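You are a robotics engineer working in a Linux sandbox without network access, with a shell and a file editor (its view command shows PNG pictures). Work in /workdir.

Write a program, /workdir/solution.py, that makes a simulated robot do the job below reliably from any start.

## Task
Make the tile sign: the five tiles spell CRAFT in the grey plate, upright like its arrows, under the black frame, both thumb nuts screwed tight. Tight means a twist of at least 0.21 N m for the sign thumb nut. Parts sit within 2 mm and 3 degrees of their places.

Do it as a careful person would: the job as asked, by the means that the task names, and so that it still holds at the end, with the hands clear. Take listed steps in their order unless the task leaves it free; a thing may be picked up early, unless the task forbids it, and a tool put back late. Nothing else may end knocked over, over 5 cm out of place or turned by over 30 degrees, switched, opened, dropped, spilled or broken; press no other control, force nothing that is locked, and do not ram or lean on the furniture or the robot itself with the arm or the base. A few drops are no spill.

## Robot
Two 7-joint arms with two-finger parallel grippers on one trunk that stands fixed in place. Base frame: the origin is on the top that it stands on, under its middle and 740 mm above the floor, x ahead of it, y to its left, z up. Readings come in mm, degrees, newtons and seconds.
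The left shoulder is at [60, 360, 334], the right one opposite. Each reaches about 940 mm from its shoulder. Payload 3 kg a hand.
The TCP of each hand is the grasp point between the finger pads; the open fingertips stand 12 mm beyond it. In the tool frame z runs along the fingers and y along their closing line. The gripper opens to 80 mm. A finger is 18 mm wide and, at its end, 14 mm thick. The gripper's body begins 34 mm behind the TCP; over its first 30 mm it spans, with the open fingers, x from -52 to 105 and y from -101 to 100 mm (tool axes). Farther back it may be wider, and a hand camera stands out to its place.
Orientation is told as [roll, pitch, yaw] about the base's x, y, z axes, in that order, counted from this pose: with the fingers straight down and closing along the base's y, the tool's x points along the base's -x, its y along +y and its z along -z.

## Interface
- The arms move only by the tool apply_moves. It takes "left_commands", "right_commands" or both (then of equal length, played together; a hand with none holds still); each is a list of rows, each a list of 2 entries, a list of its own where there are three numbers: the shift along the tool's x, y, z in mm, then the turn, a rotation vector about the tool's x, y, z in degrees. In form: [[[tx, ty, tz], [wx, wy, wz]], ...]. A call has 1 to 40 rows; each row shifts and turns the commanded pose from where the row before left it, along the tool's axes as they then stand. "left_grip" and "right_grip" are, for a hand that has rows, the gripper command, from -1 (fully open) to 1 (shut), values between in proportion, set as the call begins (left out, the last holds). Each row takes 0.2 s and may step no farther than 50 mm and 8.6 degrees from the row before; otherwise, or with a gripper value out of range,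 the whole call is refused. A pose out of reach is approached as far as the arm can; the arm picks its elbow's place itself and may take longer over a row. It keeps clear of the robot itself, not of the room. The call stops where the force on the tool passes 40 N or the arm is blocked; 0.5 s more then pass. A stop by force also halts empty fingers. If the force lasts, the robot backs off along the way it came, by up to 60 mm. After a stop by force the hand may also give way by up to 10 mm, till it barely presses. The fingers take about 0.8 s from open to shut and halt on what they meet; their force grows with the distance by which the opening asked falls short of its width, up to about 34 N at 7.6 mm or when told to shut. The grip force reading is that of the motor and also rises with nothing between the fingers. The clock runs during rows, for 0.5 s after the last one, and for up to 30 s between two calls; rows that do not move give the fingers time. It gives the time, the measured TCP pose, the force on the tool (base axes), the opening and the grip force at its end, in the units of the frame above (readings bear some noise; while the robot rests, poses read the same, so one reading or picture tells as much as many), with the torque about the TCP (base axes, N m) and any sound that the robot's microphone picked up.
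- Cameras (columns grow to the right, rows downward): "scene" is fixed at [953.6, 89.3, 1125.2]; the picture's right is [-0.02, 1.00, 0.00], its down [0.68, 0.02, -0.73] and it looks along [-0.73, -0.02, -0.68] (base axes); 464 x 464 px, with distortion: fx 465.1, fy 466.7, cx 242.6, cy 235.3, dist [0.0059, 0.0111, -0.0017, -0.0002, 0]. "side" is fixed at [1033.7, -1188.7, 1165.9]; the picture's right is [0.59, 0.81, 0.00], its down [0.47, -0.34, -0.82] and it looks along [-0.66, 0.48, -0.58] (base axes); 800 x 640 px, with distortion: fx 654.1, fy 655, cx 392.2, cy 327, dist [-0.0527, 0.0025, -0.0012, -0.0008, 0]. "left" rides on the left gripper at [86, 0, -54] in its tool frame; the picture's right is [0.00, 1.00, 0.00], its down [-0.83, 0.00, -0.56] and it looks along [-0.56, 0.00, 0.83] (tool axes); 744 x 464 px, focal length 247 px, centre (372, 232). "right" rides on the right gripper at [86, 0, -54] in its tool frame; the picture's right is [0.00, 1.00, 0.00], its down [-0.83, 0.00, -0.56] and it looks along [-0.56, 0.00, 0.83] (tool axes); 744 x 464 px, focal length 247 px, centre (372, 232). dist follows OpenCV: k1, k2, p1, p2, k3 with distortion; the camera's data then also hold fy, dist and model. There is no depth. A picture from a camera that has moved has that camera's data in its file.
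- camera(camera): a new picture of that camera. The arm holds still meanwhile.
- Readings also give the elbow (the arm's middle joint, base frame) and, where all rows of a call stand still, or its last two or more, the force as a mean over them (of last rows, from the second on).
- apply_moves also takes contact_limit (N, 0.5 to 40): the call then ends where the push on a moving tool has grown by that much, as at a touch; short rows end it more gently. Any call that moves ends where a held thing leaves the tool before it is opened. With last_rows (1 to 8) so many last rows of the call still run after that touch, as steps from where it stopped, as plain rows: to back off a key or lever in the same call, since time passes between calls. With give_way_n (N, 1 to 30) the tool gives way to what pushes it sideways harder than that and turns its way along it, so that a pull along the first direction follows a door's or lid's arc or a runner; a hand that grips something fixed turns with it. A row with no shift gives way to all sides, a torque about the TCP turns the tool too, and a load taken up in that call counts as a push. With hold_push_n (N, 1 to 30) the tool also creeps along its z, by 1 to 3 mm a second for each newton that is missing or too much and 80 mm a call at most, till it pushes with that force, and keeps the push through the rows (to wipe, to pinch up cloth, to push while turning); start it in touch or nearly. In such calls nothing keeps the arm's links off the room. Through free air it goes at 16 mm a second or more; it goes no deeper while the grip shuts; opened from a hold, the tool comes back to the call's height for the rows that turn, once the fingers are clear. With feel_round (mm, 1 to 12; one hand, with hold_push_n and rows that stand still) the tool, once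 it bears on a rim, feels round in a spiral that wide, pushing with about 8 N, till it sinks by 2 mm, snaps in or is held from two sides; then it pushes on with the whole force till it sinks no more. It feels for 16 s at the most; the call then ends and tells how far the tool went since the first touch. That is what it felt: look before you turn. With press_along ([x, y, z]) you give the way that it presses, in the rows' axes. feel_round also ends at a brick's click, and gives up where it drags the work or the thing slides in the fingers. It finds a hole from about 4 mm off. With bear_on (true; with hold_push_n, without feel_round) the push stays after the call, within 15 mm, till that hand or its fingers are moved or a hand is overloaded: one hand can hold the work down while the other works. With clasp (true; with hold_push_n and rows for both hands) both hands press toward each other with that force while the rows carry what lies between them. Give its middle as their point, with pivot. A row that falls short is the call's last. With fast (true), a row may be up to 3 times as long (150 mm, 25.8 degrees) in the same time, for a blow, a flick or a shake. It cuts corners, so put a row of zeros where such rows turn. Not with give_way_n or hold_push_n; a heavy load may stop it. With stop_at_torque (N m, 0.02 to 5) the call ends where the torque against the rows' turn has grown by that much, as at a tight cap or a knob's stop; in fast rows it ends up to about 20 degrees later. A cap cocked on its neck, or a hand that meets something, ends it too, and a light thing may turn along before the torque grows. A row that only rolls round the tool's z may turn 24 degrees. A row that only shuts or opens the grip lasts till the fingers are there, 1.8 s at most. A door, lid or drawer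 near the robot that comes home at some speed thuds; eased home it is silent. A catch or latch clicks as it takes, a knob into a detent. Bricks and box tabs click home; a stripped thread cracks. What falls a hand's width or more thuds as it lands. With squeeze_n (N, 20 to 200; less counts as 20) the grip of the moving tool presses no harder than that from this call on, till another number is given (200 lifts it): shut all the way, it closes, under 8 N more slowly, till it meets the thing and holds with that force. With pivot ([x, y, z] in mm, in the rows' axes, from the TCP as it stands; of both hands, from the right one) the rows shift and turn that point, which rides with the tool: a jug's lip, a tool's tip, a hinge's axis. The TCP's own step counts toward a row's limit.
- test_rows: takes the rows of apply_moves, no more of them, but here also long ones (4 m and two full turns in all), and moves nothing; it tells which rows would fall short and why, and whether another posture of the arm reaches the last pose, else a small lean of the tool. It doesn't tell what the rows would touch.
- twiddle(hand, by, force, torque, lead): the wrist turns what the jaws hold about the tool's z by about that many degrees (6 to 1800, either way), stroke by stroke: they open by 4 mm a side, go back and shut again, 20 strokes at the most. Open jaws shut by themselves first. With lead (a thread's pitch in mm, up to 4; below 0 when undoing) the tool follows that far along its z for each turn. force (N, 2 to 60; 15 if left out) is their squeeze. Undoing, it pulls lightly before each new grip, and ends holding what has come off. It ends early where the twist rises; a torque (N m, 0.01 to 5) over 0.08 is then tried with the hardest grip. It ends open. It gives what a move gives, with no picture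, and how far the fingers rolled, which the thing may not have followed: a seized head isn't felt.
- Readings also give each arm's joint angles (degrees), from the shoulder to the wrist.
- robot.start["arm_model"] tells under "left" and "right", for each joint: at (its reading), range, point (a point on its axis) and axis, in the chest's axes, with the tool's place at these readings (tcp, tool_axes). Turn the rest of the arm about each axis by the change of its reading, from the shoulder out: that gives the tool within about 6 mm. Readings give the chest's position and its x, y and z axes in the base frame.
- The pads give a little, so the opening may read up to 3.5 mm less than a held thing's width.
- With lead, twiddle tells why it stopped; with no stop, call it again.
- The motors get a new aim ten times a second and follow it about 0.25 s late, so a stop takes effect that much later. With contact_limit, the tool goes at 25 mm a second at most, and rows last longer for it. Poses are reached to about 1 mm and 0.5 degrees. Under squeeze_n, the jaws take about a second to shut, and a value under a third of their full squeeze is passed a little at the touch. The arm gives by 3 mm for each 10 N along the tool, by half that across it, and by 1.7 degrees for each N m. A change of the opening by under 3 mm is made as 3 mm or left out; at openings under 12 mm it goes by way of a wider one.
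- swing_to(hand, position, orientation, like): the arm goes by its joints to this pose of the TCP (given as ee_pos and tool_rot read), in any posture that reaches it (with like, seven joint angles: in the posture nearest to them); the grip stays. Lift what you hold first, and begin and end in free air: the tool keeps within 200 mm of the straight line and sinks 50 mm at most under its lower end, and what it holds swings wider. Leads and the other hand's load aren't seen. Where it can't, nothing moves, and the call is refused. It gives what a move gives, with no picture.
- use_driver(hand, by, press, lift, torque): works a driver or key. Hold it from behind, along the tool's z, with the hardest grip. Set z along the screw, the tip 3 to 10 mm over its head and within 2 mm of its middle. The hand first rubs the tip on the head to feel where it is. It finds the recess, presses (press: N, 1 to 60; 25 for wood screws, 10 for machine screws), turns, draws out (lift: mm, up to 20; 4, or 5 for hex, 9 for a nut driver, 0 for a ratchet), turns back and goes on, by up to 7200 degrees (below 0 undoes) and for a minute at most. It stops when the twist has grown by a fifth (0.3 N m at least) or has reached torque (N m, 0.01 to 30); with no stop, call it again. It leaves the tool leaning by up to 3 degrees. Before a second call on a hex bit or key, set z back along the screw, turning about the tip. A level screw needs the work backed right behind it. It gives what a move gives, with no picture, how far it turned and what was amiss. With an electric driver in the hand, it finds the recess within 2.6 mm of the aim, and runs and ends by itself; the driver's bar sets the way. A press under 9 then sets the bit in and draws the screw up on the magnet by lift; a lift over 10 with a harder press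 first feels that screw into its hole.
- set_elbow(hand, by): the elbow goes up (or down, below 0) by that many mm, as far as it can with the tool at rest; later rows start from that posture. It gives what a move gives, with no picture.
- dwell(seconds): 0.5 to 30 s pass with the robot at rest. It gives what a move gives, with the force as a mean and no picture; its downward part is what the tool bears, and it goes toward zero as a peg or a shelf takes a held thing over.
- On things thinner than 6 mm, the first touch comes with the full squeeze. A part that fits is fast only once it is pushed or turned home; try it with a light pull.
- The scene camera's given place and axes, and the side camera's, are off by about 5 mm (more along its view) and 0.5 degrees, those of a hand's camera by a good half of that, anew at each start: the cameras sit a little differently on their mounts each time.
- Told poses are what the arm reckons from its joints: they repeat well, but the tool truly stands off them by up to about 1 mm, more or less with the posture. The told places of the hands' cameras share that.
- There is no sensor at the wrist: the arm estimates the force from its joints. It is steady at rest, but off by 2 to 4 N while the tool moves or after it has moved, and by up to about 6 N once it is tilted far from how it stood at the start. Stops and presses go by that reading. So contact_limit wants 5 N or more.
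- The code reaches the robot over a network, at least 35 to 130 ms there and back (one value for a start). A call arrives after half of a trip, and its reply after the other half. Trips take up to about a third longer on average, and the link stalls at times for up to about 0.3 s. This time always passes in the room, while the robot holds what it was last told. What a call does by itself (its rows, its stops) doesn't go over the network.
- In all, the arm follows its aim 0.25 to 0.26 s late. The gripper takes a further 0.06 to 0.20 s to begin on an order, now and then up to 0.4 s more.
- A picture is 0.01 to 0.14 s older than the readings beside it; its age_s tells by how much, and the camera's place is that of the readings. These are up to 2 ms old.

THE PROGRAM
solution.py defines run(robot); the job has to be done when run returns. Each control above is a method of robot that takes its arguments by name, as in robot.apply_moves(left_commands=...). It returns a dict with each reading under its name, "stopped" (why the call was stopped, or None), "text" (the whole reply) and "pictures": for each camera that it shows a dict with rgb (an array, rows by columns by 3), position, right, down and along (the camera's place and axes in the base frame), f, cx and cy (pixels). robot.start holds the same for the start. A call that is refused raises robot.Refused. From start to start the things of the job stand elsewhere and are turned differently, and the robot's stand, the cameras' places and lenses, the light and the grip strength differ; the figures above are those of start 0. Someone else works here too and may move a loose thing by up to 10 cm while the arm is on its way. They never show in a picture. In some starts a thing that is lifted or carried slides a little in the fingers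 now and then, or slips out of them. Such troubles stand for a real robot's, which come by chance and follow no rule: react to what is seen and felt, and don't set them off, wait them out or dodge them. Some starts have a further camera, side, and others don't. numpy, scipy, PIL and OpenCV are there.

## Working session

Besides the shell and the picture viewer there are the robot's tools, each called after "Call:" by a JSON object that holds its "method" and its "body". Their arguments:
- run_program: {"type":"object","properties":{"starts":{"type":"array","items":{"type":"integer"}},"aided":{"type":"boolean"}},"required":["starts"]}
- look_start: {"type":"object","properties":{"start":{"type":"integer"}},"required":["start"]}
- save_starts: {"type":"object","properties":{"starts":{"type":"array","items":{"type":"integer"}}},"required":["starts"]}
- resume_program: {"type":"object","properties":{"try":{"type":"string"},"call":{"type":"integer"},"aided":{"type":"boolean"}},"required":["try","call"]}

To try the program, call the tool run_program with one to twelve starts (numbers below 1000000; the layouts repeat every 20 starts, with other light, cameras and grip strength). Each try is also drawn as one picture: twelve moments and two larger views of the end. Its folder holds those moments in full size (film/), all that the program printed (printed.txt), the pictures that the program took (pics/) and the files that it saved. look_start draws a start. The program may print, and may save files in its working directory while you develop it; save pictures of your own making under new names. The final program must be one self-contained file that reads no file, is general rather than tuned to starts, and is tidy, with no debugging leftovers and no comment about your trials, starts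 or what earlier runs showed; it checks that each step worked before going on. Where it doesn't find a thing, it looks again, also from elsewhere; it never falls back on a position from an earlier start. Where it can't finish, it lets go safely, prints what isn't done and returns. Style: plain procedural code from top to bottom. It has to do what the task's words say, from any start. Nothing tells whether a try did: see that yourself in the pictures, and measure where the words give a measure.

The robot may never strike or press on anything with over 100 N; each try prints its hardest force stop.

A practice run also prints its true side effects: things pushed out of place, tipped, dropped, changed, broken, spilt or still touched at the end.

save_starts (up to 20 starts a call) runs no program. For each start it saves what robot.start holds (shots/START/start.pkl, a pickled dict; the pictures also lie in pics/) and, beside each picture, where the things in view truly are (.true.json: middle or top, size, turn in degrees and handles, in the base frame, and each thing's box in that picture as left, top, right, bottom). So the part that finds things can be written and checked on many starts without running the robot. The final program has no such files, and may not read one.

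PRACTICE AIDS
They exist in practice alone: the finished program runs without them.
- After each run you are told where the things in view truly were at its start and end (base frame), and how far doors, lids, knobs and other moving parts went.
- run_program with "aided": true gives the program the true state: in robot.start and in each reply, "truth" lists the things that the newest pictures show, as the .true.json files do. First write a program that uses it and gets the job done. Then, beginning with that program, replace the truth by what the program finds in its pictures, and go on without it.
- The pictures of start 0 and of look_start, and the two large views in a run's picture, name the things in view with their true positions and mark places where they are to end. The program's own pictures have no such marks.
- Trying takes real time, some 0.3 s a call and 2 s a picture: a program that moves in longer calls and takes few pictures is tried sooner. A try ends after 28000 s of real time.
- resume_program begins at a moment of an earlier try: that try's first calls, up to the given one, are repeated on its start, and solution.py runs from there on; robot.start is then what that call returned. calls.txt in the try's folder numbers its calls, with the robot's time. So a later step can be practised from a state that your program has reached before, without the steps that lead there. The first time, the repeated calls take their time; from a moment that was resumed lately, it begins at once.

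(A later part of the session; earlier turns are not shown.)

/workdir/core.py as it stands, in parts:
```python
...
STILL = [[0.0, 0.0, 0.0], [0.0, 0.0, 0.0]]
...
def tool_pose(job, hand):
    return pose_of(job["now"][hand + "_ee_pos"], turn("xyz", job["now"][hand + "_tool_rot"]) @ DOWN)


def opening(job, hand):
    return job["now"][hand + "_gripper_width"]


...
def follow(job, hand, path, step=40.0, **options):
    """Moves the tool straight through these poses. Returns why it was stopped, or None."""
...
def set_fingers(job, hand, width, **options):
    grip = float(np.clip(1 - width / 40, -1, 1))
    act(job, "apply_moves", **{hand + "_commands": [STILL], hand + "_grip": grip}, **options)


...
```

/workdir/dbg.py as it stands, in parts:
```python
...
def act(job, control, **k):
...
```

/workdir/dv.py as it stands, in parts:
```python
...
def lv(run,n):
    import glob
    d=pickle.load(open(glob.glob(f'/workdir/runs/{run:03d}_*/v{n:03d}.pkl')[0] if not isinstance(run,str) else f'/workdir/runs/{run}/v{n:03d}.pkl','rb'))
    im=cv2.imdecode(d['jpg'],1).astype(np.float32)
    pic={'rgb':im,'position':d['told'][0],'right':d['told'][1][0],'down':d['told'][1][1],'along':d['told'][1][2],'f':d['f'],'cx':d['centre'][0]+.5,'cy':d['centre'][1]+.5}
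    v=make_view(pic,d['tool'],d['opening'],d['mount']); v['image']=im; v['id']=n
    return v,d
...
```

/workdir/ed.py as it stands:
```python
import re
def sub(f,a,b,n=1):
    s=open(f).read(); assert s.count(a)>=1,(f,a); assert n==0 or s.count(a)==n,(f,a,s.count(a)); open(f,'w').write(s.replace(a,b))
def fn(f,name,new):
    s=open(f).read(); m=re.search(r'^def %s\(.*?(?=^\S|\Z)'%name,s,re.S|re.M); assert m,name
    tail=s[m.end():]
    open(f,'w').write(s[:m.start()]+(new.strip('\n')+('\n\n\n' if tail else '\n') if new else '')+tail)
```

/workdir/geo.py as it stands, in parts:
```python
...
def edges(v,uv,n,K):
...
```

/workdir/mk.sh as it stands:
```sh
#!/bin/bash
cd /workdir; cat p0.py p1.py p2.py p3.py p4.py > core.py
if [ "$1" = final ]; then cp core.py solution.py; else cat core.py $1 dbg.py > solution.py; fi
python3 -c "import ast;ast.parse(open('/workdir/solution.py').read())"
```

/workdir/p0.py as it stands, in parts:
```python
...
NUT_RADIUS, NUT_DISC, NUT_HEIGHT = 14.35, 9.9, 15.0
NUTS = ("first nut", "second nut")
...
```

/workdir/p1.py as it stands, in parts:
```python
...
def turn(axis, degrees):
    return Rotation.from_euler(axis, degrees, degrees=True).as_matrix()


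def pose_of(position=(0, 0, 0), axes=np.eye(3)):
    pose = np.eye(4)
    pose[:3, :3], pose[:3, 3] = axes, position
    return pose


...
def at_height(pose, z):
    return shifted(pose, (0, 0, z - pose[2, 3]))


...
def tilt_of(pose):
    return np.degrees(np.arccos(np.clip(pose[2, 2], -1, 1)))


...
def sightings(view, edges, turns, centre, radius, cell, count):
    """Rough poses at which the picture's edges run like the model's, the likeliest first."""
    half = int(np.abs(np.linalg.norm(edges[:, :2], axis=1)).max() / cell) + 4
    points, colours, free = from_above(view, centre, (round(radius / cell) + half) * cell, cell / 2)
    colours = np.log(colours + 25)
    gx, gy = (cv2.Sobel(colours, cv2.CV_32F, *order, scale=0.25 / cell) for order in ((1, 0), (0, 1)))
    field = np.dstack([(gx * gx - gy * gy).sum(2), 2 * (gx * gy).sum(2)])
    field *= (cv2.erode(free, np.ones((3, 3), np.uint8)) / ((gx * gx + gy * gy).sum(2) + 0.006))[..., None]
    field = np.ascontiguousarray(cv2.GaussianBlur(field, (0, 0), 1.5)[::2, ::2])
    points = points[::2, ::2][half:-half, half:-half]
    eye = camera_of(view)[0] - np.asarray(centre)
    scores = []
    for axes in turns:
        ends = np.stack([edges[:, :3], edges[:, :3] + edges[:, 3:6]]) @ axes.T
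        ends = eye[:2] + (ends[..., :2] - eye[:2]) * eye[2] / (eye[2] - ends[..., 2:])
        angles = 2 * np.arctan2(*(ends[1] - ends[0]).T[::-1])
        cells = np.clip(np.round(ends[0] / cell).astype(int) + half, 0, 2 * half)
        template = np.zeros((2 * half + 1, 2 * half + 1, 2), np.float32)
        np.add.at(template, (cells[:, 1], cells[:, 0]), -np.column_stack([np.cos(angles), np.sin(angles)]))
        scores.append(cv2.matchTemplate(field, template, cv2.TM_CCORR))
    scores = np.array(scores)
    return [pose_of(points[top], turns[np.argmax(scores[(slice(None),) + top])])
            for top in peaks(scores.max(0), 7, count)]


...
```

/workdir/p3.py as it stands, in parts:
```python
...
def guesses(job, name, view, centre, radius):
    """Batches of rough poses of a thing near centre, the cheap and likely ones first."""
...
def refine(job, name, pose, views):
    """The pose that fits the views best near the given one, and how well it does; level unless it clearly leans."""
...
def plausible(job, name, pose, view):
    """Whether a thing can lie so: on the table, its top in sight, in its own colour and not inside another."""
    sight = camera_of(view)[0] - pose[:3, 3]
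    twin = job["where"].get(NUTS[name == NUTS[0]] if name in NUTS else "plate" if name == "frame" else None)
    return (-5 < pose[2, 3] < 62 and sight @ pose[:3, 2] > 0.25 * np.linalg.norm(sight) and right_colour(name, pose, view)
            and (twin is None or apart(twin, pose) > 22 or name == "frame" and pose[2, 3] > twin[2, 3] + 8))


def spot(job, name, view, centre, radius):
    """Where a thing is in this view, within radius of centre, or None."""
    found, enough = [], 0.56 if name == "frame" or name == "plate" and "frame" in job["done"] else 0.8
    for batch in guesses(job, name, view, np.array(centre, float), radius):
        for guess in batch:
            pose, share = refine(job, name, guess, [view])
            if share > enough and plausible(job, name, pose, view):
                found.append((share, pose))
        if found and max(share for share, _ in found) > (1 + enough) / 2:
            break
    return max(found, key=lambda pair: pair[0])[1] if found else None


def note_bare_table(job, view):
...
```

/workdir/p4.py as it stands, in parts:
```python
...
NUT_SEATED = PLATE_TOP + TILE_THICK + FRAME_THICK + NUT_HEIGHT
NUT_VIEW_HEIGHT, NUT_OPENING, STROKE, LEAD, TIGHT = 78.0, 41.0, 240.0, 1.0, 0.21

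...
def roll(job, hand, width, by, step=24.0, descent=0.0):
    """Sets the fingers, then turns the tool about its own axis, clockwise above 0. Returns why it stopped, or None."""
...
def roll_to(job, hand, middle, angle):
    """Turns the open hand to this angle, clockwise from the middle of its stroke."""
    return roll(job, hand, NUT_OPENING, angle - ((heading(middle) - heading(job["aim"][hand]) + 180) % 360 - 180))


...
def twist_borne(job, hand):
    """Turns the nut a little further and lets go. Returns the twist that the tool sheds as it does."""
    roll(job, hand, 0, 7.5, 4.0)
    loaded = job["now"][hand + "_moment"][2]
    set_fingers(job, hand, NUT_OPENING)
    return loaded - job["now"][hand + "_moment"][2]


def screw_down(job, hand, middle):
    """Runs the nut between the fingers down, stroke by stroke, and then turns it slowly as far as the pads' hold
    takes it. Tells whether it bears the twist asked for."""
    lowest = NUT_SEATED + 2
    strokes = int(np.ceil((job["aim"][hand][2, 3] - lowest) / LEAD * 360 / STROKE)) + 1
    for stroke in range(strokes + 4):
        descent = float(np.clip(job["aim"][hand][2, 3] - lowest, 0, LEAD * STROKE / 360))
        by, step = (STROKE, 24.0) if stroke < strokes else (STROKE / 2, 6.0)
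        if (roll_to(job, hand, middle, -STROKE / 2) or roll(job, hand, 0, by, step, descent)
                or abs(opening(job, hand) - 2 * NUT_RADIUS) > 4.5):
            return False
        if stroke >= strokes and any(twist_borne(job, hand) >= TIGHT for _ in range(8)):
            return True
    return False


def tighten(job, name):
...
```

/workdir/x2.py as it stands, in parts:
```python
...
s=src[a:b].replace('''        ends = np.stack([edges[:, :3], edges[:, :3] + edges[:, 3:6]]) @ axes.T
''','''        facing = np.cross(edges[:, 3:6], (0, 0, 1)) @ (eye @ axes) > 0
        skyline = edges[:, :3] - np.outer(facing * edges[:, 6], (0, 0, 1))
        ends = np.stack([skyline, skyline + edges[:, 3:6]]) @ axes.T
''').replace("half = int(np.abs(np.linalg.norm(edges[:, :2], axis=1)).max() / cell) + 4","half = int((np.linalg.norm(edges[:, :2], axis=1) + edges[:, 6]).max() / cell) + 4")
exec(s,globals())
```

```bash
cd /workdir && cat > e1.py <<'E'
from ed import *
sub('p1.py','''        ends = np.stack([edges[:, :3], edges[:, :3] + edges[:, 3:6]]) @ axes.T
''','''        facing = np.cross(edges[:, 3:6], (0, 0, 1)) @ (eye @ axes) > 0
        skyline = edges[:, :3] - np.outer(facing * edges[:, 6], (0, 0, 1))
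        ends = np.stack([skyline, skyline + edges[:, 3:6]]) @ axes.T
''')
sub('p1.py',"half = int(np.abs(np.linalg.norm(edges[:, :2], axis=1)).max() / cell) + 4","half = int((np.linalg.norm(edges[:, :2], axis=1) + edges[:, 6]).max() / cell) + 4")
fn('p3.py','spot','''def spot(job, name, view, centre, radius):
    """Where a thing is in this view, within radius of centre, or None. Of two poses that look alike, the flatter."""
    framed = name == "frame" or name == "plate" and "frame" in job["done"]
    found, enough = [], 0.56 if framed else 0.7 if name in NUTS else 0.8
    for batch in guesses(job, name, view, np.array(centre, float), radius):
        for guess in batch:
            pose, share = refine(job, name, guess, [view])
            if share > enough and plausible(job, name, pose, view):
                found.append((share - tilt_of(pose) / 500, pose))
        if found and max(share for share, _ in found) > (1 + enough) / 2:
            break
    return max(found, key=lambda pair: pair[0])[1] if found else None
''')
fn('p4.py','roll','''def roll(job, hand, width, by, step=24.0, descent=0.0, **options):
    """Sets the fingers, then turns the tool about its own axis, clockwise above 0. Returns why it stopped, or None."""
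    count = int(abs(by) / step) + 1
    rows = [STILL, [[0.0, 0.0, descent], [0.0, 0.0, 0.0]]] + [[[0.0, 0.0, 0.0], [0.0, 0.0, by / count]]] * count
    stopped = act(job, "apply_moves", **{hand + "_commands": rows, hand + "_grip": 1 - width / 40}, **options)["stopped"]
    goal = job["aim"][hand] @ pose_of((0, 0, descent), turn("z", by))
    job["aim"][hand] = tool_pose(job, hand) if stopped else goal
    return stopped
''')
fn('p4.py','screw_down','''def screw_down(job, hand, middle):
    """Runs the nut between the fingers down, stroke by stroke, in a grip that slips before the plate would turn
    along. Squeezes harder only if that is not enough. Tells whether the nut bears the twist asked for."""
    lowest = NUT_SEATED + 2
    strokes = int(np.ceil((job["aim"][hand][2, 3] - lowest) / LEAD * 360 / STROKE)) + 1
    for spare in range(1 - strokes, 5):
        descent = float(np.clip(job["aim"][hand][2, 3] - lowest, 0, LEAD * STROKE / 360))
        if (roll_to(job, hand, middle, -STROKE / 2)
                or roll(job, hand, 0, STROKE, descent=descent, squeeze_n=SQUEEZE + 3 * max(spare, 0))
                or abs(opening(job, hand) - 2 * NUT_RADIUS) > 4.5):
            return False
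        if spare >= 0 and not roll_to(job, hand, middle, 0) and any(
                twist_borne(job, hand) > 1.15 * TIGHT for _ in range(6)):
            return True
    return False
''')
sub('p4.py','''NUT_VIEW_HEIGHT, NUT_OPENING, STROKE, LEAD, TIGHT = 78.0, 41.0, 240.0, 1.0, 0.21''','''NUT_VIEW_HEIGHT, NUT_OPENING, STROKE, LEAD = 78.0, 41.0, 240.0, 1.0
TIGHT, SQUEEZE = 0.21, 26.0''')
sub('p4.py','''        set_fingers(job, hand, NUT_OPENING)
        follow(job, hand, [at_height(job["aim"][hand], NUT_VIEW_HEIGHT)], 20.0)''','''        set_fingers(job, hand, NUT_OPENING, squeeze_n=200)
        follow(job, hand, [at_height(job["aim"][hand], NUT_VIEW_HEIGHT)], 20.0)''')
E
cat > t52.py <<'E'
# survey regression for one name
from dv import *
import glob,re,time
NM={'C':'red letter tile','R':'yellow letter tile','A':'green letter tile','F':'blue letter tile','T':'purple letter tile','plate':'sign plate','frame':'sign frame'}
want=sys.argv[1].split(',')
for rd in sorted(glob.glob('runs/02[89]*')+glob.glob('runs/026*')):
    r=rd[5:]; out=[]
    for l in open(rd+'/printed.txt'):
        m=re.match(r' *spot  (.*) v(\d+) [\[(] *(\S+) +(\S+) +(\S+?) *[\])] (\d+) = (.*)',l)
        if not m or m[1].split()[-1] not in want or len(out)>11: continue
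        v,d=lv(r,int(m[2])); job=d['job']; c=np.array([float(m[k]) for k in (3,4,5)])
        job['where']={k:x for k,x in job['where'].items() if k!=m[1]}
        p=spot(job,m[1],v,c,int(m[6]))
        tr=[t for t in d['truth'] if t['name']==NM.get(m[1],'sign thumb nut')]
        if p is None: out.append('-' if 'None' in m[7] else 'LOST')
        else:
            t=min(tr,key=lambda t:np.linalg.norm(p[:2,3]-t['centre'][:2]))
            out.append('%s%.1f/%.0f'%('NEW' if 'None' in m[7] else '',np.linalg.norm(p[:2,3]-t['centre'][:2]),tilt_of(p)-t['tilt']))
    print(r,*out)
E
python3 t52.py frame; python3 e1.py; ./mk.sh; python3 t52.py frame; python3 t52.py nut
```

```text
026_start1 - 3.6/0 1.1/0 0.7/0
028_start0 11.1/2 1.0/0 0.6/0
028_start18 - 0.5/0 1.3/0 0.9/0 0.8/0 0.3/0 0.8/0 0.9/0 0.6/0 0.5/0 0.9/0 0.3/0
028_start4 0.5/0 0.6/0 1.1/0
028_start9 3.7/0 1.4/0 1.2/0 0.6/0 0.6/0 0.5/0 1.6/0 1.4/0 1.3/0 0.9/0 0.7/0 1.6/0
029_start10 6.4/0 0.7/0 1.2/0
029_start11 4.1/0 0.6/0 0.7/0
029_start15 - 2.1/0 0.7/0 0.4/0
029_start18 - 0.8/0 1.1/0 0.6/0 0.7/0
029_start19 - 1.4/0 1.5/0 1.2/0
029_start2 3.8/0 1.1/0 0.7/0
029_start7 0.5/0 0.9/0 1.4/0
029_start9 3.5/0 1.3/0 1.7/0
026_start1 - 3.6/0 1.1/0 0.7/0
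028_start0 11.1/2 1.0/0 0.6/0
028_start18 - 0.5/0 1.3/0 0.9/0 0.8/0 0.3/0 0.8/0 0.9/0 0.6/0 0.5/0 0.9/0 0.3/0
028_start4 0.5/0 0.6/0 1.1/0
028_start9 3.7/0 1.4/0 1.2/0 0.6/0 0.6/0 0.5/0 1.6/0 1.4/0 1.3/0 0.9/0 0.7/0 1.6/0
029_start10 6.4/0 0.7/0 1.2/0
029_start11 4.1/0 0.6/0 0.7/0
029_start15 - 2.1/0 0.7/0 0.4/0
029_start18 - 0.8/0 1.1/0 0.6/0 0.7/0
029_start19 - 1.4/0 1.5/0 1.2/0
029_start2 3.8/0 1.1/0 0.7/0
029_start7 0.5/0 0.9/0 1.4/0
029_start9 3.4/0 1.3/0 1.7/0
026_start1 5.1/0 NEW5.1/0 0.7/0 0.9/0
028_start0 1.1/0 NEW1.1/0 1.5/0 1.8/0 - - - - - - - -
028_start18 - - 3.2/0 NEW3.2/0 - - - - - - NEW8.0/-1 -
028_start4 4.9/0 NEW4.9/0 0.8/0 - 1.6/0 0.8/0 0.1/0
028_start9 4.3/0 NEW4.3/0 8.4/0
029_start10 3.1/0 NEW3.1/0 4.3/0 0.2/0 1.0/0
029_start11 2.8/0 NEW2.8/0 5.8/0 0.5/0 0.5/0
029_start15 4.0/0 NEW4.0/0 2.4/0 1.2/0 1.1/0 0.4/0 1.0/0
029_start18 NEW7.5/-1 NEW7.5/-1 2.2/0 NEW2.2/0 - - - - - - NEW7.5/-3 -
029_start19 1.7/0 NEW1.7/0 NEW4.1/3 13.9/-8 1.7/0 1.4/0 0.3/0 0.8/0 0.7/0 4.3/-0 4.5/1 2.5/0
029_start2 3.3/71 NEW3.3/71 3.8/11 0.8/0 0.9/0 1.6/0 1.0/0 1.1/0 1.1/0 0.8/0 0.7/0
029_start7 3.1/0 NEW3.1/0 6.3/0 NEW1.3/0 NEW1.3/0 1.5/0 1.2/0
029_start9 4.1/0 NEW4.1/0 8.6/1 2.0/0 5.3/-0 2.1/0
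```

Call:
{"method": "run_program", "body": {"starts": [15,18,1,3,5,6,8,12], "aided": true}}

```text
start 15: the program ran to its end; ended at 508 s after 323 calls; force stops 0; side effects: none; picture: runs/030_start15/film.png
truly, at the start (base frame, mm): sign plate middle [240.0, -69.0, 19.0], turned 98.0 degrees; purple letter tile middle [397.0, 193.0, 20.0], turned -83.0 degrees; green letter tile middle [386.0, 283.0, 20.0], turned 7.0 degrees; yellow letter tile middle [308.0, 182.0, 20.0], turned -83.0 degrees; red letter tile middle [363.0, -325.0, 20.0], turned -176.0 degrees; blue letter tile middle [370.0, -415.0, 20.0], turned -86.0 degrees; sign frame middle [434.0, -67.0, 23.0], turned -79.0 degrees; sign thumb nut middle [282.0, 313.0, 16.0], turned 106.0 degrees; sign thumb nut middle [257.0, -342.0, 16.0], turned -170.0 degrees; frame rest board middle [434.0, -67.0, 10.0], turned -79.0 degrees; right tile board middle [322.0, -374.0, 8.0], turned -86.0 degrees; left tile board middle [347.0, 232.0, 8.0], turned -83.0 degrees
truly, at the end (base frame, mm): sign plate middle [241.0, -70.0, 19.0], turned 97.0 degrees; purple letter tile middle [226.0, 45.0, 16.0], turned 97.0 degrees; green letter tile middle [241.0, -70.0, 16.0], turned 97.0 degrees; yellow letter tile middle [249.0, -127.0, 16.0], turned 97.0 degrees; red letter tile middle [257.0, -184.0, 16.0], turned 97.0 degrees; blue letter tile middle [234.0, -12.0, 16.0], turned 98.0 degrees; sign frame middle [241.0, -70.0, 24.0], turned -83.0 degrees; sign thumb nut middle [221.0, 89.0, 34.0], turned 17.0 degrees; sign thumb nut middle [262.0, -228.0, 34.0], turned -162.0 degrees; first print browser page middle [362.0, -792.0, 553.0], turned to -44.0 degrees (shut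 -55.0, open 55.0)
truly, parts that move: first print browser page turns from -55 (shut) to 55 (open) degrees: -44 at the start, -44 to -44 on the way, -44 at the end
                                                                                                                                                                                                                                                                                                                                                                                                                                                                                                                                                                                                                                                                                                                                                                                                                                                                                                                                                                                                                                                                                                                                                                                                                                                                                                                                                                                                                                                                                                                                                                                                                                                                                                                                                                                                                                                                                                                                                                                                                                                                                                                                                                                                                                                                                                                        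                                                                                                                                                      
END ['C', 'R', 'A', 'F', 'T', 'frame', 'first nut', 'second nut'] {'first nut': 1, 'second nut': -1} 323 calls 665 s

start 18: the program ran to its end; ended at 675 s after 436 calls; force stops 0; side effects: none; picture: runs/030_start18/film.png
truly, at the start (base frame, mm): sign plate middle [264.0, -57.0, 19.0], turned -89.0 degrees; purple letter tile middle [367.0, 206.0, 20.0], turned -80.0 degrees; green letter tile middle [353.0, 294.0, 20.0], turned 10.0 degrees; yellow letter tile middle [279.0, 191.0, 20.0], turned -80.0 degrees; red letter tile middle [368.0, -369.0, 20.0], turned 160.0 degrees; blue letter tile middle [337.0, -454.0, 20.0], turned -110.0 degrees; sign frame middle [415.0, -73.0, 23.0], turned -100.0 degrees; sign thumb nut middle [235.0, 326.0, 13.0], turned 45.0 degrees; sign thumb nut middle [252.0, -332.0, 16.0], turned 128.0 degrees; frame rest board middle [415.0, -73.0, 10.0], turned -100.0 degrees; right tile board middle [311.0, -396.0, 8.0], turned -110.0 degrees; first print browser page middle [363.0, -792.0, 553.0], turned to -44.0 degrees (shut -55.0, open 55.0); left tile board middle [316.0, 243.0, 8.0], turned -80.0 degrees
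truly, at the end (base frame, mm): sign plate middle [264.0, -57.0, 19.0], turned -89.0 degrees; purple letter tile middle [266.0, -173.0, 16.0], turned -89.0 degrees; green letter tile middle [264.0, -57.0, 16.0], turned -89.0 degrees; yellow letter tile middle [263.0, 1.0, 16.0], turned -89.0 degrees; red letter tile middle [262.0, 59.0, 16.0], turned -89.0 degrees; blue letter tile middle [264.0, -114.0, 16.0], turned -89.0 degrees; sign frame middle [264.0, -58.0, 24.0], turned -89.0 degrees; sign thumb nut middle [235.0, 326.0, 13.0], turned 44.0 degrees; sign thumb nut middle [252.0, -332.0, 16.0], turned 128.0 degrees; first print browser page middle [363.0, -792.0, 553.0], turned to -44.0 degrees (shut -55.0, open 55.0)
truly, parts that move: first print browser page turns from -55 (shut) to 55 (open) degrees: -44 at the start, -44 to -44 on the way, -44 at the end
                                                                                                                                                                                                                                                                                                                                                                                                                                                                                                                                                                                                                                                                                                                                                                                                                                                                                                                                                                                                                                                                                                                                                                                                                                                                                                                                                                                                                                                                                                                                                                        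                                                                                                                                                                                                                                                                                                                                                                                                                                                                                                                                                                                                                                                                                                                                                                                                                                                                                                                                                                 
END ['C', 'R', 'A', 'F', 'T', 'frame'] {} 436 calls 676 s

start 1: the program ran to its end; ended at 726 s after 682 calls; force stops 0; side effects: none; picture: runs/030_start1/film.png
truly, at the start (base frame, mm): sign plate middle [388.0, -65.0, 19.0], turned 91.0 degrees; purple letter tile middle [259.0, -363.0, 20.0], turned 89.0 degrees; green letter tile middle [257.0, -453.0, 20.0], turned 179.0 degrees; yellow letter tile middle [349.0, -365.0, 20.0], turned 89.0 degrees; red letter tile middle [320.0, 186.0, 20.0], turned 14.0 degrees; blue letter tile middle [298.0, 273.0, 20.0], turned 104.0 degrees; sign frame middle [234.0, -89.0, 23.0], turned 93.0 degrees; sign thumb nut middle [360.0, -477.0, 16.0], turned -134.0 degrees; sign thumb nut middle [405.0, 316.0, 16.0], turned -116.0 degrees; left tile board middle [303.0, -409.0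, 8.0], turned 89.0 degrees; right tile board middle [353.0, 241.0, 8.0], turned 104.0 degrees
truly, at the end (base frame, mm): sign plate middle [387.0, -66.0, 19.0], turned 92.0 degrees; purple letter tile middle [384.0, 50.0, 16.0], turned 92.0 degrees; green letter tile middle [387.0, -66.0, 16.0], turned 92.0 degrees; yellow letter tile middle [388.0, -124.0, 16.0], turned 92.0 degrees; red letter tile middle [391.0, -182.0, 16.0], turned 92.0 degrees; blue letter tile middle [385.0, -8.0, 16.0], turned 92.0 degrees; sign frame middle [387.0, -66.0, 24.0], turned 92.0 degrees; sign thumb nut middle [360.0, -477.0, 16.0], turned -134.0 degrees; sign thumb nut middle [405.0, 316.0, 16.0], turned -116.0 degrees; first print browser page middle [287.0, 642.0, 553.0], turned to -44.0 degrees (shut -55.0, open 55.0); second print browser page middle [304.0, 707.0, 553.0], turned to -36.0 degrees (shut -55.0, open 55.0)
truly, parts that move: first print browser page turns from -55 (shut) to 55 (open) degrees: -44 at the start, -44 to -44 on the way, -44 at the end; second print browser page turns from -55 (shut) to 55 (open) degrees: -36 at the start, -36 to -36 on the way, -36 at the end
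                                                                                                                                                                                                                                                                                                                                                                                                                                                                                                                                                                                                                                                                                                                                                                                                                                                                                                                                                                                                                                                                                                                                                                                                                                                                                                                                                                                                                                                                                                                                                                                                                                                                                                                                                                                                                                                                                                                                                                                                                                                                                                                                                                                                                                                                                                                                                                                                                                                                                                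                                                  
END ['C', 'R', 'A', 'F', 'T'] {} 682 calls 858 s

start 3: the program ran to its end; ended at 563 s after 381 calls; force stops 0; side effects: none; picture: runs/030_start3/film.png
truly, at the start (base frame, mm): sign plate middle [255.0, -61.0, 19.0], turned -88.0 degrees; purple letter tile middle [366.0, 195.0, 20.0], turned -99.0 degrees; green letter tile middle [380.0, 284.0, 20.0], turned -9.0 degrees; yellow letter tile middle [277.0, 209.0, 20.0], turned -99.0 degrees; red letter tile middle [368.0, -347.0, 20.0], turned 172.0 degrees; blue letter tile middle [356.0, -436.0, 20.0], turned -98.0 degrees; sign frame middle [405.0, -53.0, 23.0], turned -95.0 degrees; sign thumb nut middle [264.0, 328.0, 16.0], turned -8.0 degrees; sign thumb nut middle [257.0, -349.0, 16.0], turned -144.0 degrees; frame rest board middle [405.0, -53.0, 10.0], turned -95.0 degrees; right tile board middle [317.0, -385.0, 8.0], turned -98.0 degrees; left tile board middle [329.0, 246.0, 8.0], turned -99.0 degrees
truly, at the end (base frame, mm): sign plate middle [253.0, -63.0, 19.0], turned -88.0 degrees; purple letter tile middle [257.0, -179.0, 16.0], turned -88.0 degrees; green letter tile middle [253.0, -63.0, 16.0], turned -88.0 degrees; yellow letter tile middle [252.0, -5.0, 16.0], turned -88.0 degrees; red letter tile middle [250.0, 53.0, 16.0], turned -88.0 degrees; blue letter tile middle [255.0, -121.0, 16.0], turned -88.0 degrees; sign frame middle [253.0, -63.0, 24.0], turned -88.0 degrees; sign thumb nut middle [248.0, 97.0, 34.0], turned -97.0 degrees; sign thumb nut middle [258.0, -223.0, 34.0], turned -137.0 degrees; first print browser page middle [363.0, -792.0, 553.0], turned to -44.0 degrees (shut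 -55.0, open 55.0)
truly, parts that move: first print browser page turns from -55 (shut) to 55 (open) degrees: -44 at the start, -44 to -44 on the way, -44 at the end
                                                                                                                                                                                                                                                                                                                                                                                                                                                                                                                                                                                                                                                                                                                                                                                                                                                                                                                                                                                                                                                                                                                                                                                                                                                                                                                                                                                                                                                                                                                                                                                                                                                                                                                                                                                                                                                                                                                                                                                                                                                                                                                                                                                                                                                                                                                        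                                                                                                                                                      
END ['C', 'R', 'A', 'F', 'T', 'frame', 'first nut', 'second nut'] {'first nut': -1, 'second nut': 1} 381 calls 730 s

start 5: the program ran to its end; ended at 556 s after 364 calls; force stops 0; side effects: none; picture: runs/030_start5/film.png
truly, at the start (base frame, mm): sign plate middle [247.0, 31.0, 19.0], turned -91.0 degrees; purple letter tile middle [372.0, 280.0, 20.0], turned -90.0 degrees; green letter tile middle [372.0, 370.0, 20.0], turned 0.0 degrees; yellow letter tile middle [282.0, 279.0, 20.0], turned -90.0 degrees; red letter tile middle [369.0, -268.0, 20.0], turned -179.0 degrees; blue letter tile middle [370.0, -358.0, 20.0], turned -89.0 degrees; sign frame middle [383.0, 11.0, 23.0], turned -86.0 degrees; sign thumb nut middle [244.0, 404.0, 16.0], turned -130.0 degrees; sign thumb nut middle [267.0, -326.0, 16.0], turned -166.0 degrees; right tile board middle [325.0, -314.0, 8.0], turned -89.0 degrees; frame rest board middle [383.0, 11.0, 10.0], turned -86.0 degrees; left tile board middle [327.0, 325.0, 8.0], turned -90.0 degrees
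truly, at the end (base frame, mm): sign plate middle [247.0, 31.0, 19.0], turned -92.0 degrees; purple letter tile middle [243.0, -85.0, 16.0], turned -92.0 degrees; green letter tile middle [247.0, 31.0, 16.0], turned -92.0 degrees; yellow letter tile middle [249.0, 89.0, 16.0], turned -92.0 degrees; red letter tile middle [250.0, 147.0, 16.0], turned -92.0 degrees; blue letter tile middle [245.0, -27.0, 16.0], turned -91.0 degrees; sign frame middle [246.0, 31.0, 24.0], turned -92.0 degrees; sign thumb nut middle [252.0, 191.0, 34.0], turned 67.0 degrees; sign thumb nut middle [241.0, -129.0, 34.0], turned 156.0 degrees; first print browser page middle [363.0, -692.0, 553.0], turned to -44.0 degrees (shut -55.0, open 55.0); second print browser page middle [346.0, -757.0, 553.0], turned to -36.0 degrees (shut -55.0, open 55.0)
truly, parts that move: first print browser page turns from -55 (shut) to 55 (open) degrees: -44 at the start, -44 to -44 on the way, -44 at the end; second print browser page turns from -55 (shut) to 55 (open) degrees: -36 at the start, -36 to -36 on the way, -36 at the end
                                                                                                                                                                                                                                                                                                                                                                                                                                                                                                                                                                                                                                                                                                                                                                                                                                                                                                                                                                                                                                                                                                                                                                                                                                                                                                                                  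                                                                                                                                                                                                                                                                                                                                                                                                                                                                                                                                                                                                                                                                                                                                                                                                                                                                                                                                                                                                                                                                                                                                            
END ['C', 'R', 'A', 'F', 'T', 'frame', 'first nut', 'second nut'] {'first nut': -1, 'second nut': 1} 364 calls 767 s

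start 6: the program ran to its end; ended at 670 s after 606 calls; force stops 0; side effects: none; picture: runs/030_start6/film.png
truly, at the start (base frame, mm): sign plate middle [435.0, 12.0, 19.0], turned 100.0 degrees; purple letter tile middle [262.0, -245.0, 20.0], turned 68.0 degrees; green letter tile middle [228.0, -328.0, 20.0], turned 158.0 degrees; yellow letter tile middle [345.0, -279.0, 20.0], turned 68.0 degrees; red letter tile middle [290.0, 288.0, 20.0], turned -3.0 degrees; blue letter tile middle [295.0, 378.0, 20.0], turned 87.0 degrees; sign frame middle [266.0, 18.0, 23.0], turned 82.0 degrees; sign thumb nut middle [332.0, -368.0, 16.0], turned -37.0 degrees; sign thumb nut middle [421.0, 298.0, 16.0], turned 47.0 degrees; right tile board middle [338.0, 330.0, 8.0], turned 87.0 degrees; left tile board middle [286.0, -304.0, 8.0], turned 68.0 degrees; frame rest board middle [266.0, 18.0, 10.0], turned 82.0 degrees
truly, at the end (base frame, mm): sign plate middle [446.0, 13.0, 19.0], turned 100.0 degrees; purple letter tile middle [424.0, 127.0, 16.0], turned 100.0 degrees; green letter tile middle [446.0, 13.0, 16.0], turned 100.0 degrees; yellow letter tile middle [456.0, -44.0, 16.0], turned 100.0 degrees; red letter tile middle [466.0, -101.0, 16.0], turned 100.0 degrees; blue letter tile middle [435.0, 70.0, 16.0], turned 100.0 degrees; sign frame middle [446.0, 13.0, 24.0], turned 100.0 degrees; sign thumb nut middle [332.0, -368.0, 16.0], turned -37.0 degrees; sign thumb nut middle [421.0, 298.0, 16.0], turned 47.0 degrees; first print browser page middle [287.0, 742.0, 553.0], turned to -44.0 degrees (shut -55.0, open 55.0); second print browser page middle [304.0, 807.0, 553.0], turned to -36.0 degrees (shut -55.0, open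 55.0)
truly, parts that move: first print browser page turns from -55 (shut) to 55 (open) degrees: -44 at the start, -44 to -44 on the way, -44 at the end; second print browser page turns from -55 (shut) to 55 (open) degrees: -36 at the start, -36 to -36 on the way, -36 at the end
                                                                                                                                                                                                                                                                                                                                                                                                                                                                                                                                                                                                                                                                                                                                                                                                                                                                                                                                                                                                                                                                                                                                                                                                                                                                                                                                                                                                                                                                                                                                                                                                                                                                                                                                                                                                                                                                                                                                                                                                                                                                                                                                                                                                     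                                                                                                                                                                                                                                                                                                                                             
END ['C', 'R', 'A', 'F', 'T'] {} 606 calls 750 s

start 8: the program ran to its end; ended at 504 s after 337 calls; force stops 0; side effects: none; picture: runs/030_start8/film.png
truly, at the start (base frame, mm): sign plate middle [251.0, -74.0, 19.0], turned -96.0 degrees; purple letter tile middle [392.0, 194.0, 20.0], turned -81.0 degrees; green letter tile middle [378.0, 283.0, 20.0], turned 9.0 degrees; yellow letter tile middle [303.0, 180.0, 20.0], turned -81.0 degrees; red letter tile middle [365.0, -341.0, 20.0], turned 179.0 degrees; blue letter tile middle [363.0, -431.0, 20.0], turned -91.0 degrees; sign frame middle [408.0, -77.0, 23.0], turned -83.0 degrees; sign thumb nut middle [281.0, 295.0, 16.0], turned 49.0 degrees; sign thumb nut middle [291.0, -377.0, 16.0], turned 41.0 degrees; frame rest board middle [408.0, -77.0, 10.0], turned -83.0 degrees; right tile board middle [319.0, -385.0, 8.0], turned -91.0 degrees; left tile board middle [340.0, 231.0, 8.0], turned -81.0 degrees; first print browser page middle [363.0, -792.0, 553.0], turned to -44.0 degrees (shut -55.0, open 55.0)
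truly, at the end (base frame, mm): sign plate middle [252.0, -76.0, 19.0], turned -96.0 degrees; purple letter tile middle [240.0, -192.0, 16.0], turned -96.0 degrees; green letter tile middle [252.0, -76.0, 16.0], turned -96.0 degrees; yellow letter tile middle [258.0, -18.0, 16.0], turned -96.0 degrees; red letter tile middle [264.0, 40.0, 16.0], turned -96.0 degrees; blue letter tile middle [246.0, -134.0, 16.0], turned -96.0 degrees; sign frame middle [252.0, -75.0, 24.0], turned -96.0 degrees; sign thumb nut middle [268.0, 83.0, 34.0], turned -58.0 degrees; sign thumb nut middle [236.0, -235.0, 34.0], turned -30.0 degrees; first print browser page middle [363.0, -792.0, 553.0], turned to -44.0 degrees (shut -55.0, open 55.0)
truly, parts that move: first print browser page turns from -55 (shut) to 55 (open) degrees: -44 at the start, -44 to -44 on the way, -44 at the end
                                                                                                                                                                                                                                                                                                                                                                                                                                                                                                                                                                                                                                                                                                                                                                                                                                                                                                                                                                                                                                                                                                                                                                                                                                                                                                                                                                                                                                                                                                                                                                      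                                                                                                                                                                                                                                                                                                                                                                                                                                                                                                                                                                                                                                                                                                                                                                                                                                                                                                        
END ['C', 'R', 'A', 'F', 'T', 'frame', 'first nut', 'second nut'] {'first nut': -1, 'second nut': 1} 337 calls 678 s

start 12: the program ran to its end; ended at 506 s after 362 calls; force stops 0; side effects: none; picture: runs/030_start12/film.png
truly, at the start (base frame, mm): sign plate middle [400.0, 124.0, 19.0], turned 86.0 degrees; purple letter tile middle [278.0, -145.0, 20.0], turned 82.0 degrees; green letter tile middle [265.0, -234.0, 20.0], turned 172.0 degrees; yellow letter tile middle [367.0, -158.0, 20.0], turned 82.0 degrees; red letter tile middle [285.0, 385.0, 20.0], turned 0.0 degrees; blue letter tile middle [285.0, 475.0, 20.0], turned 90.0 degrees; sign frame middle [244.0, 114.0, 23.0], turned 93.0 degrees; sign thumb nut middle [341.0, -274.0, 16.0], turned -147.0 degrees; sign thumb nut middle [373.0, 442.0, 16.0], turned 136.0 degrees; right tile board middle [330.0, 430.0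, 8.0], turned 90.0 degrees; first print browser page middle [287.0, 842.0, 553.0], turned to -44.0 degrees (shut -55.0, open 55.0); frame rest board middle [244.0, 114.0, 10.0], turned 93.0 degrees
truly, at the end (base frame, mm): sign plate middle [398.0, 126.0, 19.0], turned 86.0 degrees; purple letter tile middle [407.0, 242.0, 16.0], turned 86.0 degrees; green letter tile middle [398.0, 126.0, 16.0], turned 86.0 degrees; yellow letter tile middle [394.0, 68.0, 16.0], turned 86.0 degrees; red letter tile middle [390.0, 11.0, 16.0], turned 86.0 degrees; blue letter tile middle [402.0, 184.0, 16.0], turned 86.0 degrees; sign frame middle [398.0, 127.0, 24.0], turned 86.0 degrees; sign thumb nut middle [387.0, -34.0, 34.0], turned 179.0 degrees; sign thumb nut middle [410.0, 286.0, 34.0], turned 4.0 degrees
truly, parts that move: first print browser page turns from -55 (shut) to 55 (open) degrees: -44 at the start, -44 to -44 on the way, -44 at the end
                                                                                                                                                                                                                                                                                                                                                                                                                                                                                                                                                                                                                                                                                                                                                                                                                                                                                                                                                                                                                                                                                                                                                                                                                                                                                                                                                                                                                                                                                    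                                                                                                                                                                                                                                                                                                                                                                                                                                                                                                                                                                                                                                                                                                                                                                                                                                                                                                                                                                                          
END ['C', 'R', 'A', 'F', 'T', 'frame', 'first nut', 'second nut'] {'first nut': 1, 'second nut': -1} 362 calls 631 s
```

```bash
cd /workdir && ./lq 030_start1/ 170 2>/dev/null | head -0; cat > lg <<'E'
#!/bin/bash
grep -v '^ *$' /workdir/runs/$1/printed.txt | sed 's/ E \[[^]]*\]//; s/stopped in row/row/; s/the force on the tool changed by as much as/touch/' | cut -c1-${2:-175}
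E
./lq 030_start1 150 | sed -n '/>bring  frame/,$p' | grep -v 'sink\|see_frame_in\|STOP' | head -50; echo; ./lq 030_start6 150 | sed -n '/>bring  frame/,$p' | grep -v 'sink\|see_frame_in\|STOP' | head -60
```

```text
>bring  frame  
  choose_grasp  frame = (right T[0.0 -33.2 2.0|-0.0 t0.0] True) 
  spot  frame v175 [236.16 -86.23  30.48] 25 = P[233.8 -87.7 25.7|92.8 t0.0] 
 pick_up  = (right True) 
   spot  plate v189 [387.16 -64.9   10.91] 130 = None 
  see_plate  v189 = False P[387.2 -64.9 10.9|91.8 t0.0]
  see_plate  v192 = True P[386.8 -63.7 10.9|91.8 t0.0]
   spot  plate v215 [386.83 -63.69  10.94] 130 = P[388.4 -108.6 10.9|-88.2 t0.0] 
  see_plate  v215 = True P[388.4 -108.6 10.9|-88.2 t0.0]
 lay_frame  = True 
  spot  frame v233 [ 388.63 -109.36   30.57] 25 = P[388.2 -108.3 27.0|91.8 t0.0] 
   spot  plate v233 [ 388.38 -108.62   10.92] 130 = None 
  see_plate  v233 = False P[388.4 -108.6 10.9|-88.2 t0.0]
 check_frame  right frame = False 
  choose_grasp  frame = (right T[0.0 -33.2 7.2|-0.0 t0.0] True) 
  spot  frame v238 [ 388.18 -108.33   27.04] 25 = P[388.2 -108.2 26.7|91.9 t0.0] 
 pick_up  = (right True) 
   spot  plate v252 [ 388.38 -108.62   10.92] 130 = P[387.5 -64.6 11.0|92.0 t0.0] 
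  see_plate  v252 = True P[387.5 -64.6 11.0|92.0 t0.0]
  see_plate  v272 = True P[387.8 -63.9 11.0|92.1 t0.0]
 lay_frame  = True 
  spot  frame v296 [388.03 -67.21  31.89] 25 = None 
 check_frame  right frame = False 
  choose_grasp  frame = (right T[0.0 -33.2 7.2|-0.0 t0.0] True) 
  spot  frame v301 [388.03 -67.21  31.89] 25 = None 
  spot  frame v301 [388.03 -67.21  31.89] 140 = P[389.1 -64.4 35.1|92.5 t3.6] 
 pick_up  = (right True) 
   spot  plate v315 [387.8  -63.94  10.97] 130 = None 
  see_plate  v315 = False P[387.8 -63.9 11.0|92.1 t0.0]
   spot  plate v318 [387.8  -63.94  10.97] 130 = None 
  see_plate  v318 = False P[387.8 -63.9 11.0|92.1 t0.0]
   spot  plate v321 [387.8  -63.94  10.97] 130 = None 
  see_plate  v321 = False P[387.8 -63.9 11.0|92.1 t0.0]
 lay_frame  = False 
 >set_down  right
 set_down  = None 
  choose_grasp  frame = (right T[0.0 -33.2 2.0|-0.0 t0.0] True) 
  spot  frame v333 [390.02 -64.21  35.13] 25 = P[389.1 -64.8 35.1|92.6 t3.6] 
 pick_up  = (right True) 
   spot  plate v347 [387.8  -63.94  10.97] 130 = None 
  see_plate  v347 = False P[387.8 -63.9 11.0|92.1 t0.0]
   spot  plate v350 [387.8  -63.94  10.97] 130 = None 
  see_plate  v350 = False P[387.8 -63.9 11.0|92.1 t0.0]
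   spot  plate v353 [387.8  -63.94  10.97] 130 = None 
  see_plate  v353 = False P[387.8 -63.9 11.0|92.1 t0.0]
 lay_frame  = False 
 >set_down  right
 set_down  = None 
  choose_grasp  frame = (right T[0.0 -33.2 2.0|-0.0 t0.0] True) 
  spot  frame v365 [389.   -64.52  35.02] 25 = P[389.1 -65.0 35.3|92.4 t3.6] 

>bring  frame  
  choose_grasp  frame = (left T[0.0 -33.2 2.0|180.0 t0.0] True) 
  spot  frame v156 [266.35  12.31  25.48] 25 = P[267.0 18.4 25.5|82.5 t0.0] 
 pick_up  = (left True) 
  see_plate  v170 = True P[433.8 11.9 11.1|100.4 t0.0]
 lay_frame  = True 
  spot  frame v188 [433.38  11.45  32.3 ] 25 = P[435.4 13.8 26.7|100.5 t0.0] 
   spot  plate v188 [433.83  11.87  11.14] 130 = None 
  see_plate  v188 = False P[433.8 11.9 11.1|100.4 t0.0]
 check_frame  left frame = False 
  choose_grasp  frame = (left T[0.0 33.2 7.2|180.0 t0.0] True) 
  spot  frame v193 [435.35  13.79  26.69] 25 = P[435.1 13.9 26.8|100.6 t0.0] 
 pick_up  = (left True) 
   spot  plate v207 [433.83  11.87  11.14] 130 = None 
  see_plate  v207 = False P[433.8 11.9 11.1|100.4 t0.0]
   spot  plate v210 [433.83  11.87  11.14] 130 = None 
  see_plate  v210 = False P[433.8 11.9 11.1|100.4 t0.0]
   spot  plate v213 [433.83  11.87  11.14] 130 = None 
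  see_plate  v213 = False P[433.8 11.9 11.1|100.4 t0.0]
 lay_frame  = False 
 >set_down  left
 set_down  = None 
  choose_grasp  frame = (left T[0.0 33.2 7.2|180.0 t0.0] True) 
  spot  frame v225 [435.49  13.59  26.83] 25 = P[436.5 13.3 26.6|100.5 t0.0] 
 pick_up  = (left True) 
   spot  plate v239 [433.83  11.87  11.14] 130 = None 
  see_plate  v239 = False P[433.8 11.9 11.1|100.4 t0.0]
   spot  plate v242 [433.83  11.87  11.14] 130 = None 
  see_plate  v242 = False P[433.8 11.9 11.1|100.4 t0.0]
   spot  plate v245 [433.83  11.87  11.14] 130 = None 
  see_plate  v245 = False P[433.8 11.9 11.1|100.4 t0.0]
 lay_frame  = False 
 >set_down  left
 set_down  = None 
  choose_grasp  frame = (left T[0.0 33.2 7.2|180.0 t0.0] True) 
  spot  frame v257 [436.54  13.19  26.72] 25 = P[437.7 13.3 26.6|100.5 t0.0] 
 pick_up  = (left True) 
   spot  plate v271 [433.83  11.87  11.14] 130 = None 
  see_plate  v271 = False P[433.8 11.9 11.1|100.4 t0.0]
   spot  plate v274 [433.83  11.87  11.14] 130 = None 
  see_plate  v274 = False P[433.8 11.9 11.1|100.4 t0.0]
   spot  plate v277 [433.83  11.87  11.14] 130 = None 
  see_plate  v277 = False P[433.8 11.9 11.1|100.4 t0.0]
 lay_frame  = False 
 >set_down  left
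 set_down  = None 
  choose_grasp  frame = (left T[0.0 33.2 7.2|180.0 t0.0] True) 
  spot  frame v289 [437.58  12.87  26.52] 25 = P[438.3 13.1 26.6|100.6 t0.0] 
 pick_up  = (left True) 
   spot  plate v303 [433.83  11.87  11.14] 130 = None 
  see_plate  v303 = False P[433.8 11.9 11.1|100.4 t0.0]
   spot  plate v306 [433.83  11.87  11.14] 130 = None 
  see_plate  v306 = False P[433.8 11.9 11.1|100.4 t0.0]
   spot  plate v309 [433.83  11.87  11.14] 130 = None 
  see_plate  v309 = False P[433.8 11.9 11.1|100.4 t0.0]
 lay_frame  = False 
 >set_down  left
 set_down  = None 
  choose_grasp  frame = (left T[0.0 33.2 7.2|180.0 t0.0] True) 
  spot  frame v321 [438.2   13.14  26.68] 25 = P[438.9 12.9 26.6|100.6 t0.0] 
```

```bash
cd /workdir && ./lq 030_start18 150 | sed -n '/>bring  first nut/,$p' | head -70
```

```text
>bring  first nut  
   #209 test right hand would fall short: row 1 (row 1: the arm would meet the robot's body; short by 47.0 mm and 10.0 degrees; no clear posture reach
   #210 test right hand would fall short: row 1 (row 1: the arm would meet the robot's body; short by 65.0 mm and 16.0 degrees; no clear posture reach
   #211 test right hand would fall short: row 1 (row 1: the arm would meet the robot's body; short by 62.0 mm and 15.0 degrees; no clear posture reach
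  choose_grasp  first nut = None 
 pick_up  = None 
 >survey  (first nut)
  spot  first nut v214 (390 30 22) 300 = None 
  spot  first nut v217 (390 -30 22) 300 = None 
  spot  first nut v220 (390 280 22) 300 = None 
  spot  first nut v223 (390 -280 22) 300 = None 
  spot  first nut v226 (390 120 22) 300 = None 
  spot  first nut v229 (390 -120 22) 300 = None 
  spot  first nut v232 (390 330 22) 300 = P[236.0 330.6 18.1|-3.2 t46.4] 
 survey  = True 
   #234 test right hand would fall short: row 1 (row 1: the arm would meet the robot's body; short by 72.0 mm and 8.0 degrees; no clear posture reache
   #235 test right hand would fall short: row 1 (row 1: the arm would meet the other arm; short by 178.0 mm and 16.0 degrees; no clear posture reaches
   #236 test right hand would fall short: row 1 (row 1: the arm would meet the other arm; short by 174.0 mm and 16.0 degrees; no clear posture reaches
  choose_grasp  first nut = None 
 pick_up  = None 
 >survey  (first nut)
  spot  first nut v238 (390 280 22) 300 = None 
  spot  first nut v241 (390 -280 22) 300 = None 
  spot  first nut v244 (390 120 22) 300 = None 
  spot  first nut v247 (390 -120 22) 300 = None 
  spot  first nut v250 (390 330 22) 300 = P[236.0 331.1 18.2|-2.5 t48.9] 
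 survey  = True 
   #252 test right hand would fall short: row 1 (row 1: the arm would meet the robot's body; short by 73.0 mm and 8.0 degrees; no clear posture reache
   #253 test right hand would fall short: row 1 (row 1: the arm would meet the other arm; short by 178.0 mm and 16.0 degrees; no clear posture reaches
   #254 test right hand would fall short: row 1 (row 1: the arm would meet the other arm; short by 166.0 mm and 15.0 degrees; no clear posture reaches
  choose_grasp  first nut = None 
 pick_up  = None 
 >survey  (first nut)
  spot  first nut v256 (390 120 22) 300 = None 
  spot  first nut v259 (390 -120 22) 300 = None 
  spot  first nut v262 (390 330 22) 300 = P[235.7 330.8 18.1|-3.4 t46.6] 
 survey  = True 
   #264 test right hand would fall short: row 1 (row 1: the arm would meet the robot's body; short by 73.0 mm and 8.0 degrees; no clear posture reache
   #265 test right hand would fall short: row 1 (row 1: the arm would meet the other arm; short by 177.0 mm and 16.0 degrees; no clear posture reaches
   #266 test right hand would fall short: row 1 (row 1: the arm would meet the other arm; short by 174.0 mm and 16.0 degrees; no clear posture reaches
  choose_grasp  first nut = None 
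 pick_up  = None 
 >survey  (first nut)
  spot  first nut v268 (390 330 22) 300 = P[236.1 331.2 18.5|-3.1 t47.7] 
 survey  = True 
   #270 test right hand would fall short: row 1 (row 1: the arm would meet the robot's body; short by 73.0 mm and 8.0 degrees; no clear posture reache
   #271 test right hand would fall short: row 1 (row 1: the arm would meet the other arm; short by 177.0 mm and 16.0 degrees; no clear posture reaches
   #272 test right hand would fall short: row 1 (row 1: the arm would meet the other arm; short by 174.0 mm and 16.0 degrees; no clear posture reaches
  choose_grasp  first nut = None 
 pick_up  = None 
 >survey  (first nut)
  spot  first nut v274 (390 0 22) 300 = None 
  spot  first nut v277 (390 0 22) 300 = None 
  spot  first nut v280 (390 380 22) 300 = None 
  spot  first nut v282 (390 -380 22) 300 = None 
  spot  first nut v284 (390 300 22) 300 = P[238.4 329.9 20.6|-2.8 t45.6] 
 survey  = True 
   #286 test right hand would fall short: row 1 (row 1: the arm would meet the robot's body; short by 48.0 mm and 7.0 degrees; no clear posture reache
   #287 test right hand would fall short: row 1 (row 1: the arm would meet the robot's body; short by 53.0 mm and 5.0 degrees; no clear posture reache
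   #288 test right hand would fall short: row 1 (row 1: the arm would meet the robot's body; short by 48.0 mm and 5.0 degrees; no clear posture reache
  choose_grasp  first nut = None 
 pick_up  = None 
 >survey  (first nut)
  spot  first nut v290 (390 380 22) 300 = P[235.4 331.8 18.0|-4.9 t50.1] 
 survey  = True 
   #292 test right hand would fall short: row 1 (row 1: the arm would meet the robot's body; short by 50.0 mm and 7.0 degrees; no clear posture reache
   #293 test right hand would fall short: row 1 (row 1: the arm would meet the robot's body; short by 56.0 mm and 6.0 degrees; no clear posture reache
   #294 test right hand would fall short: row 1 (row 1: the arm would meet the robot's body; short by 50.0 mm and 5.0 degrees; no clear posture reache
  choose_grasp  first nut = None 
 pick_up  = None 
```

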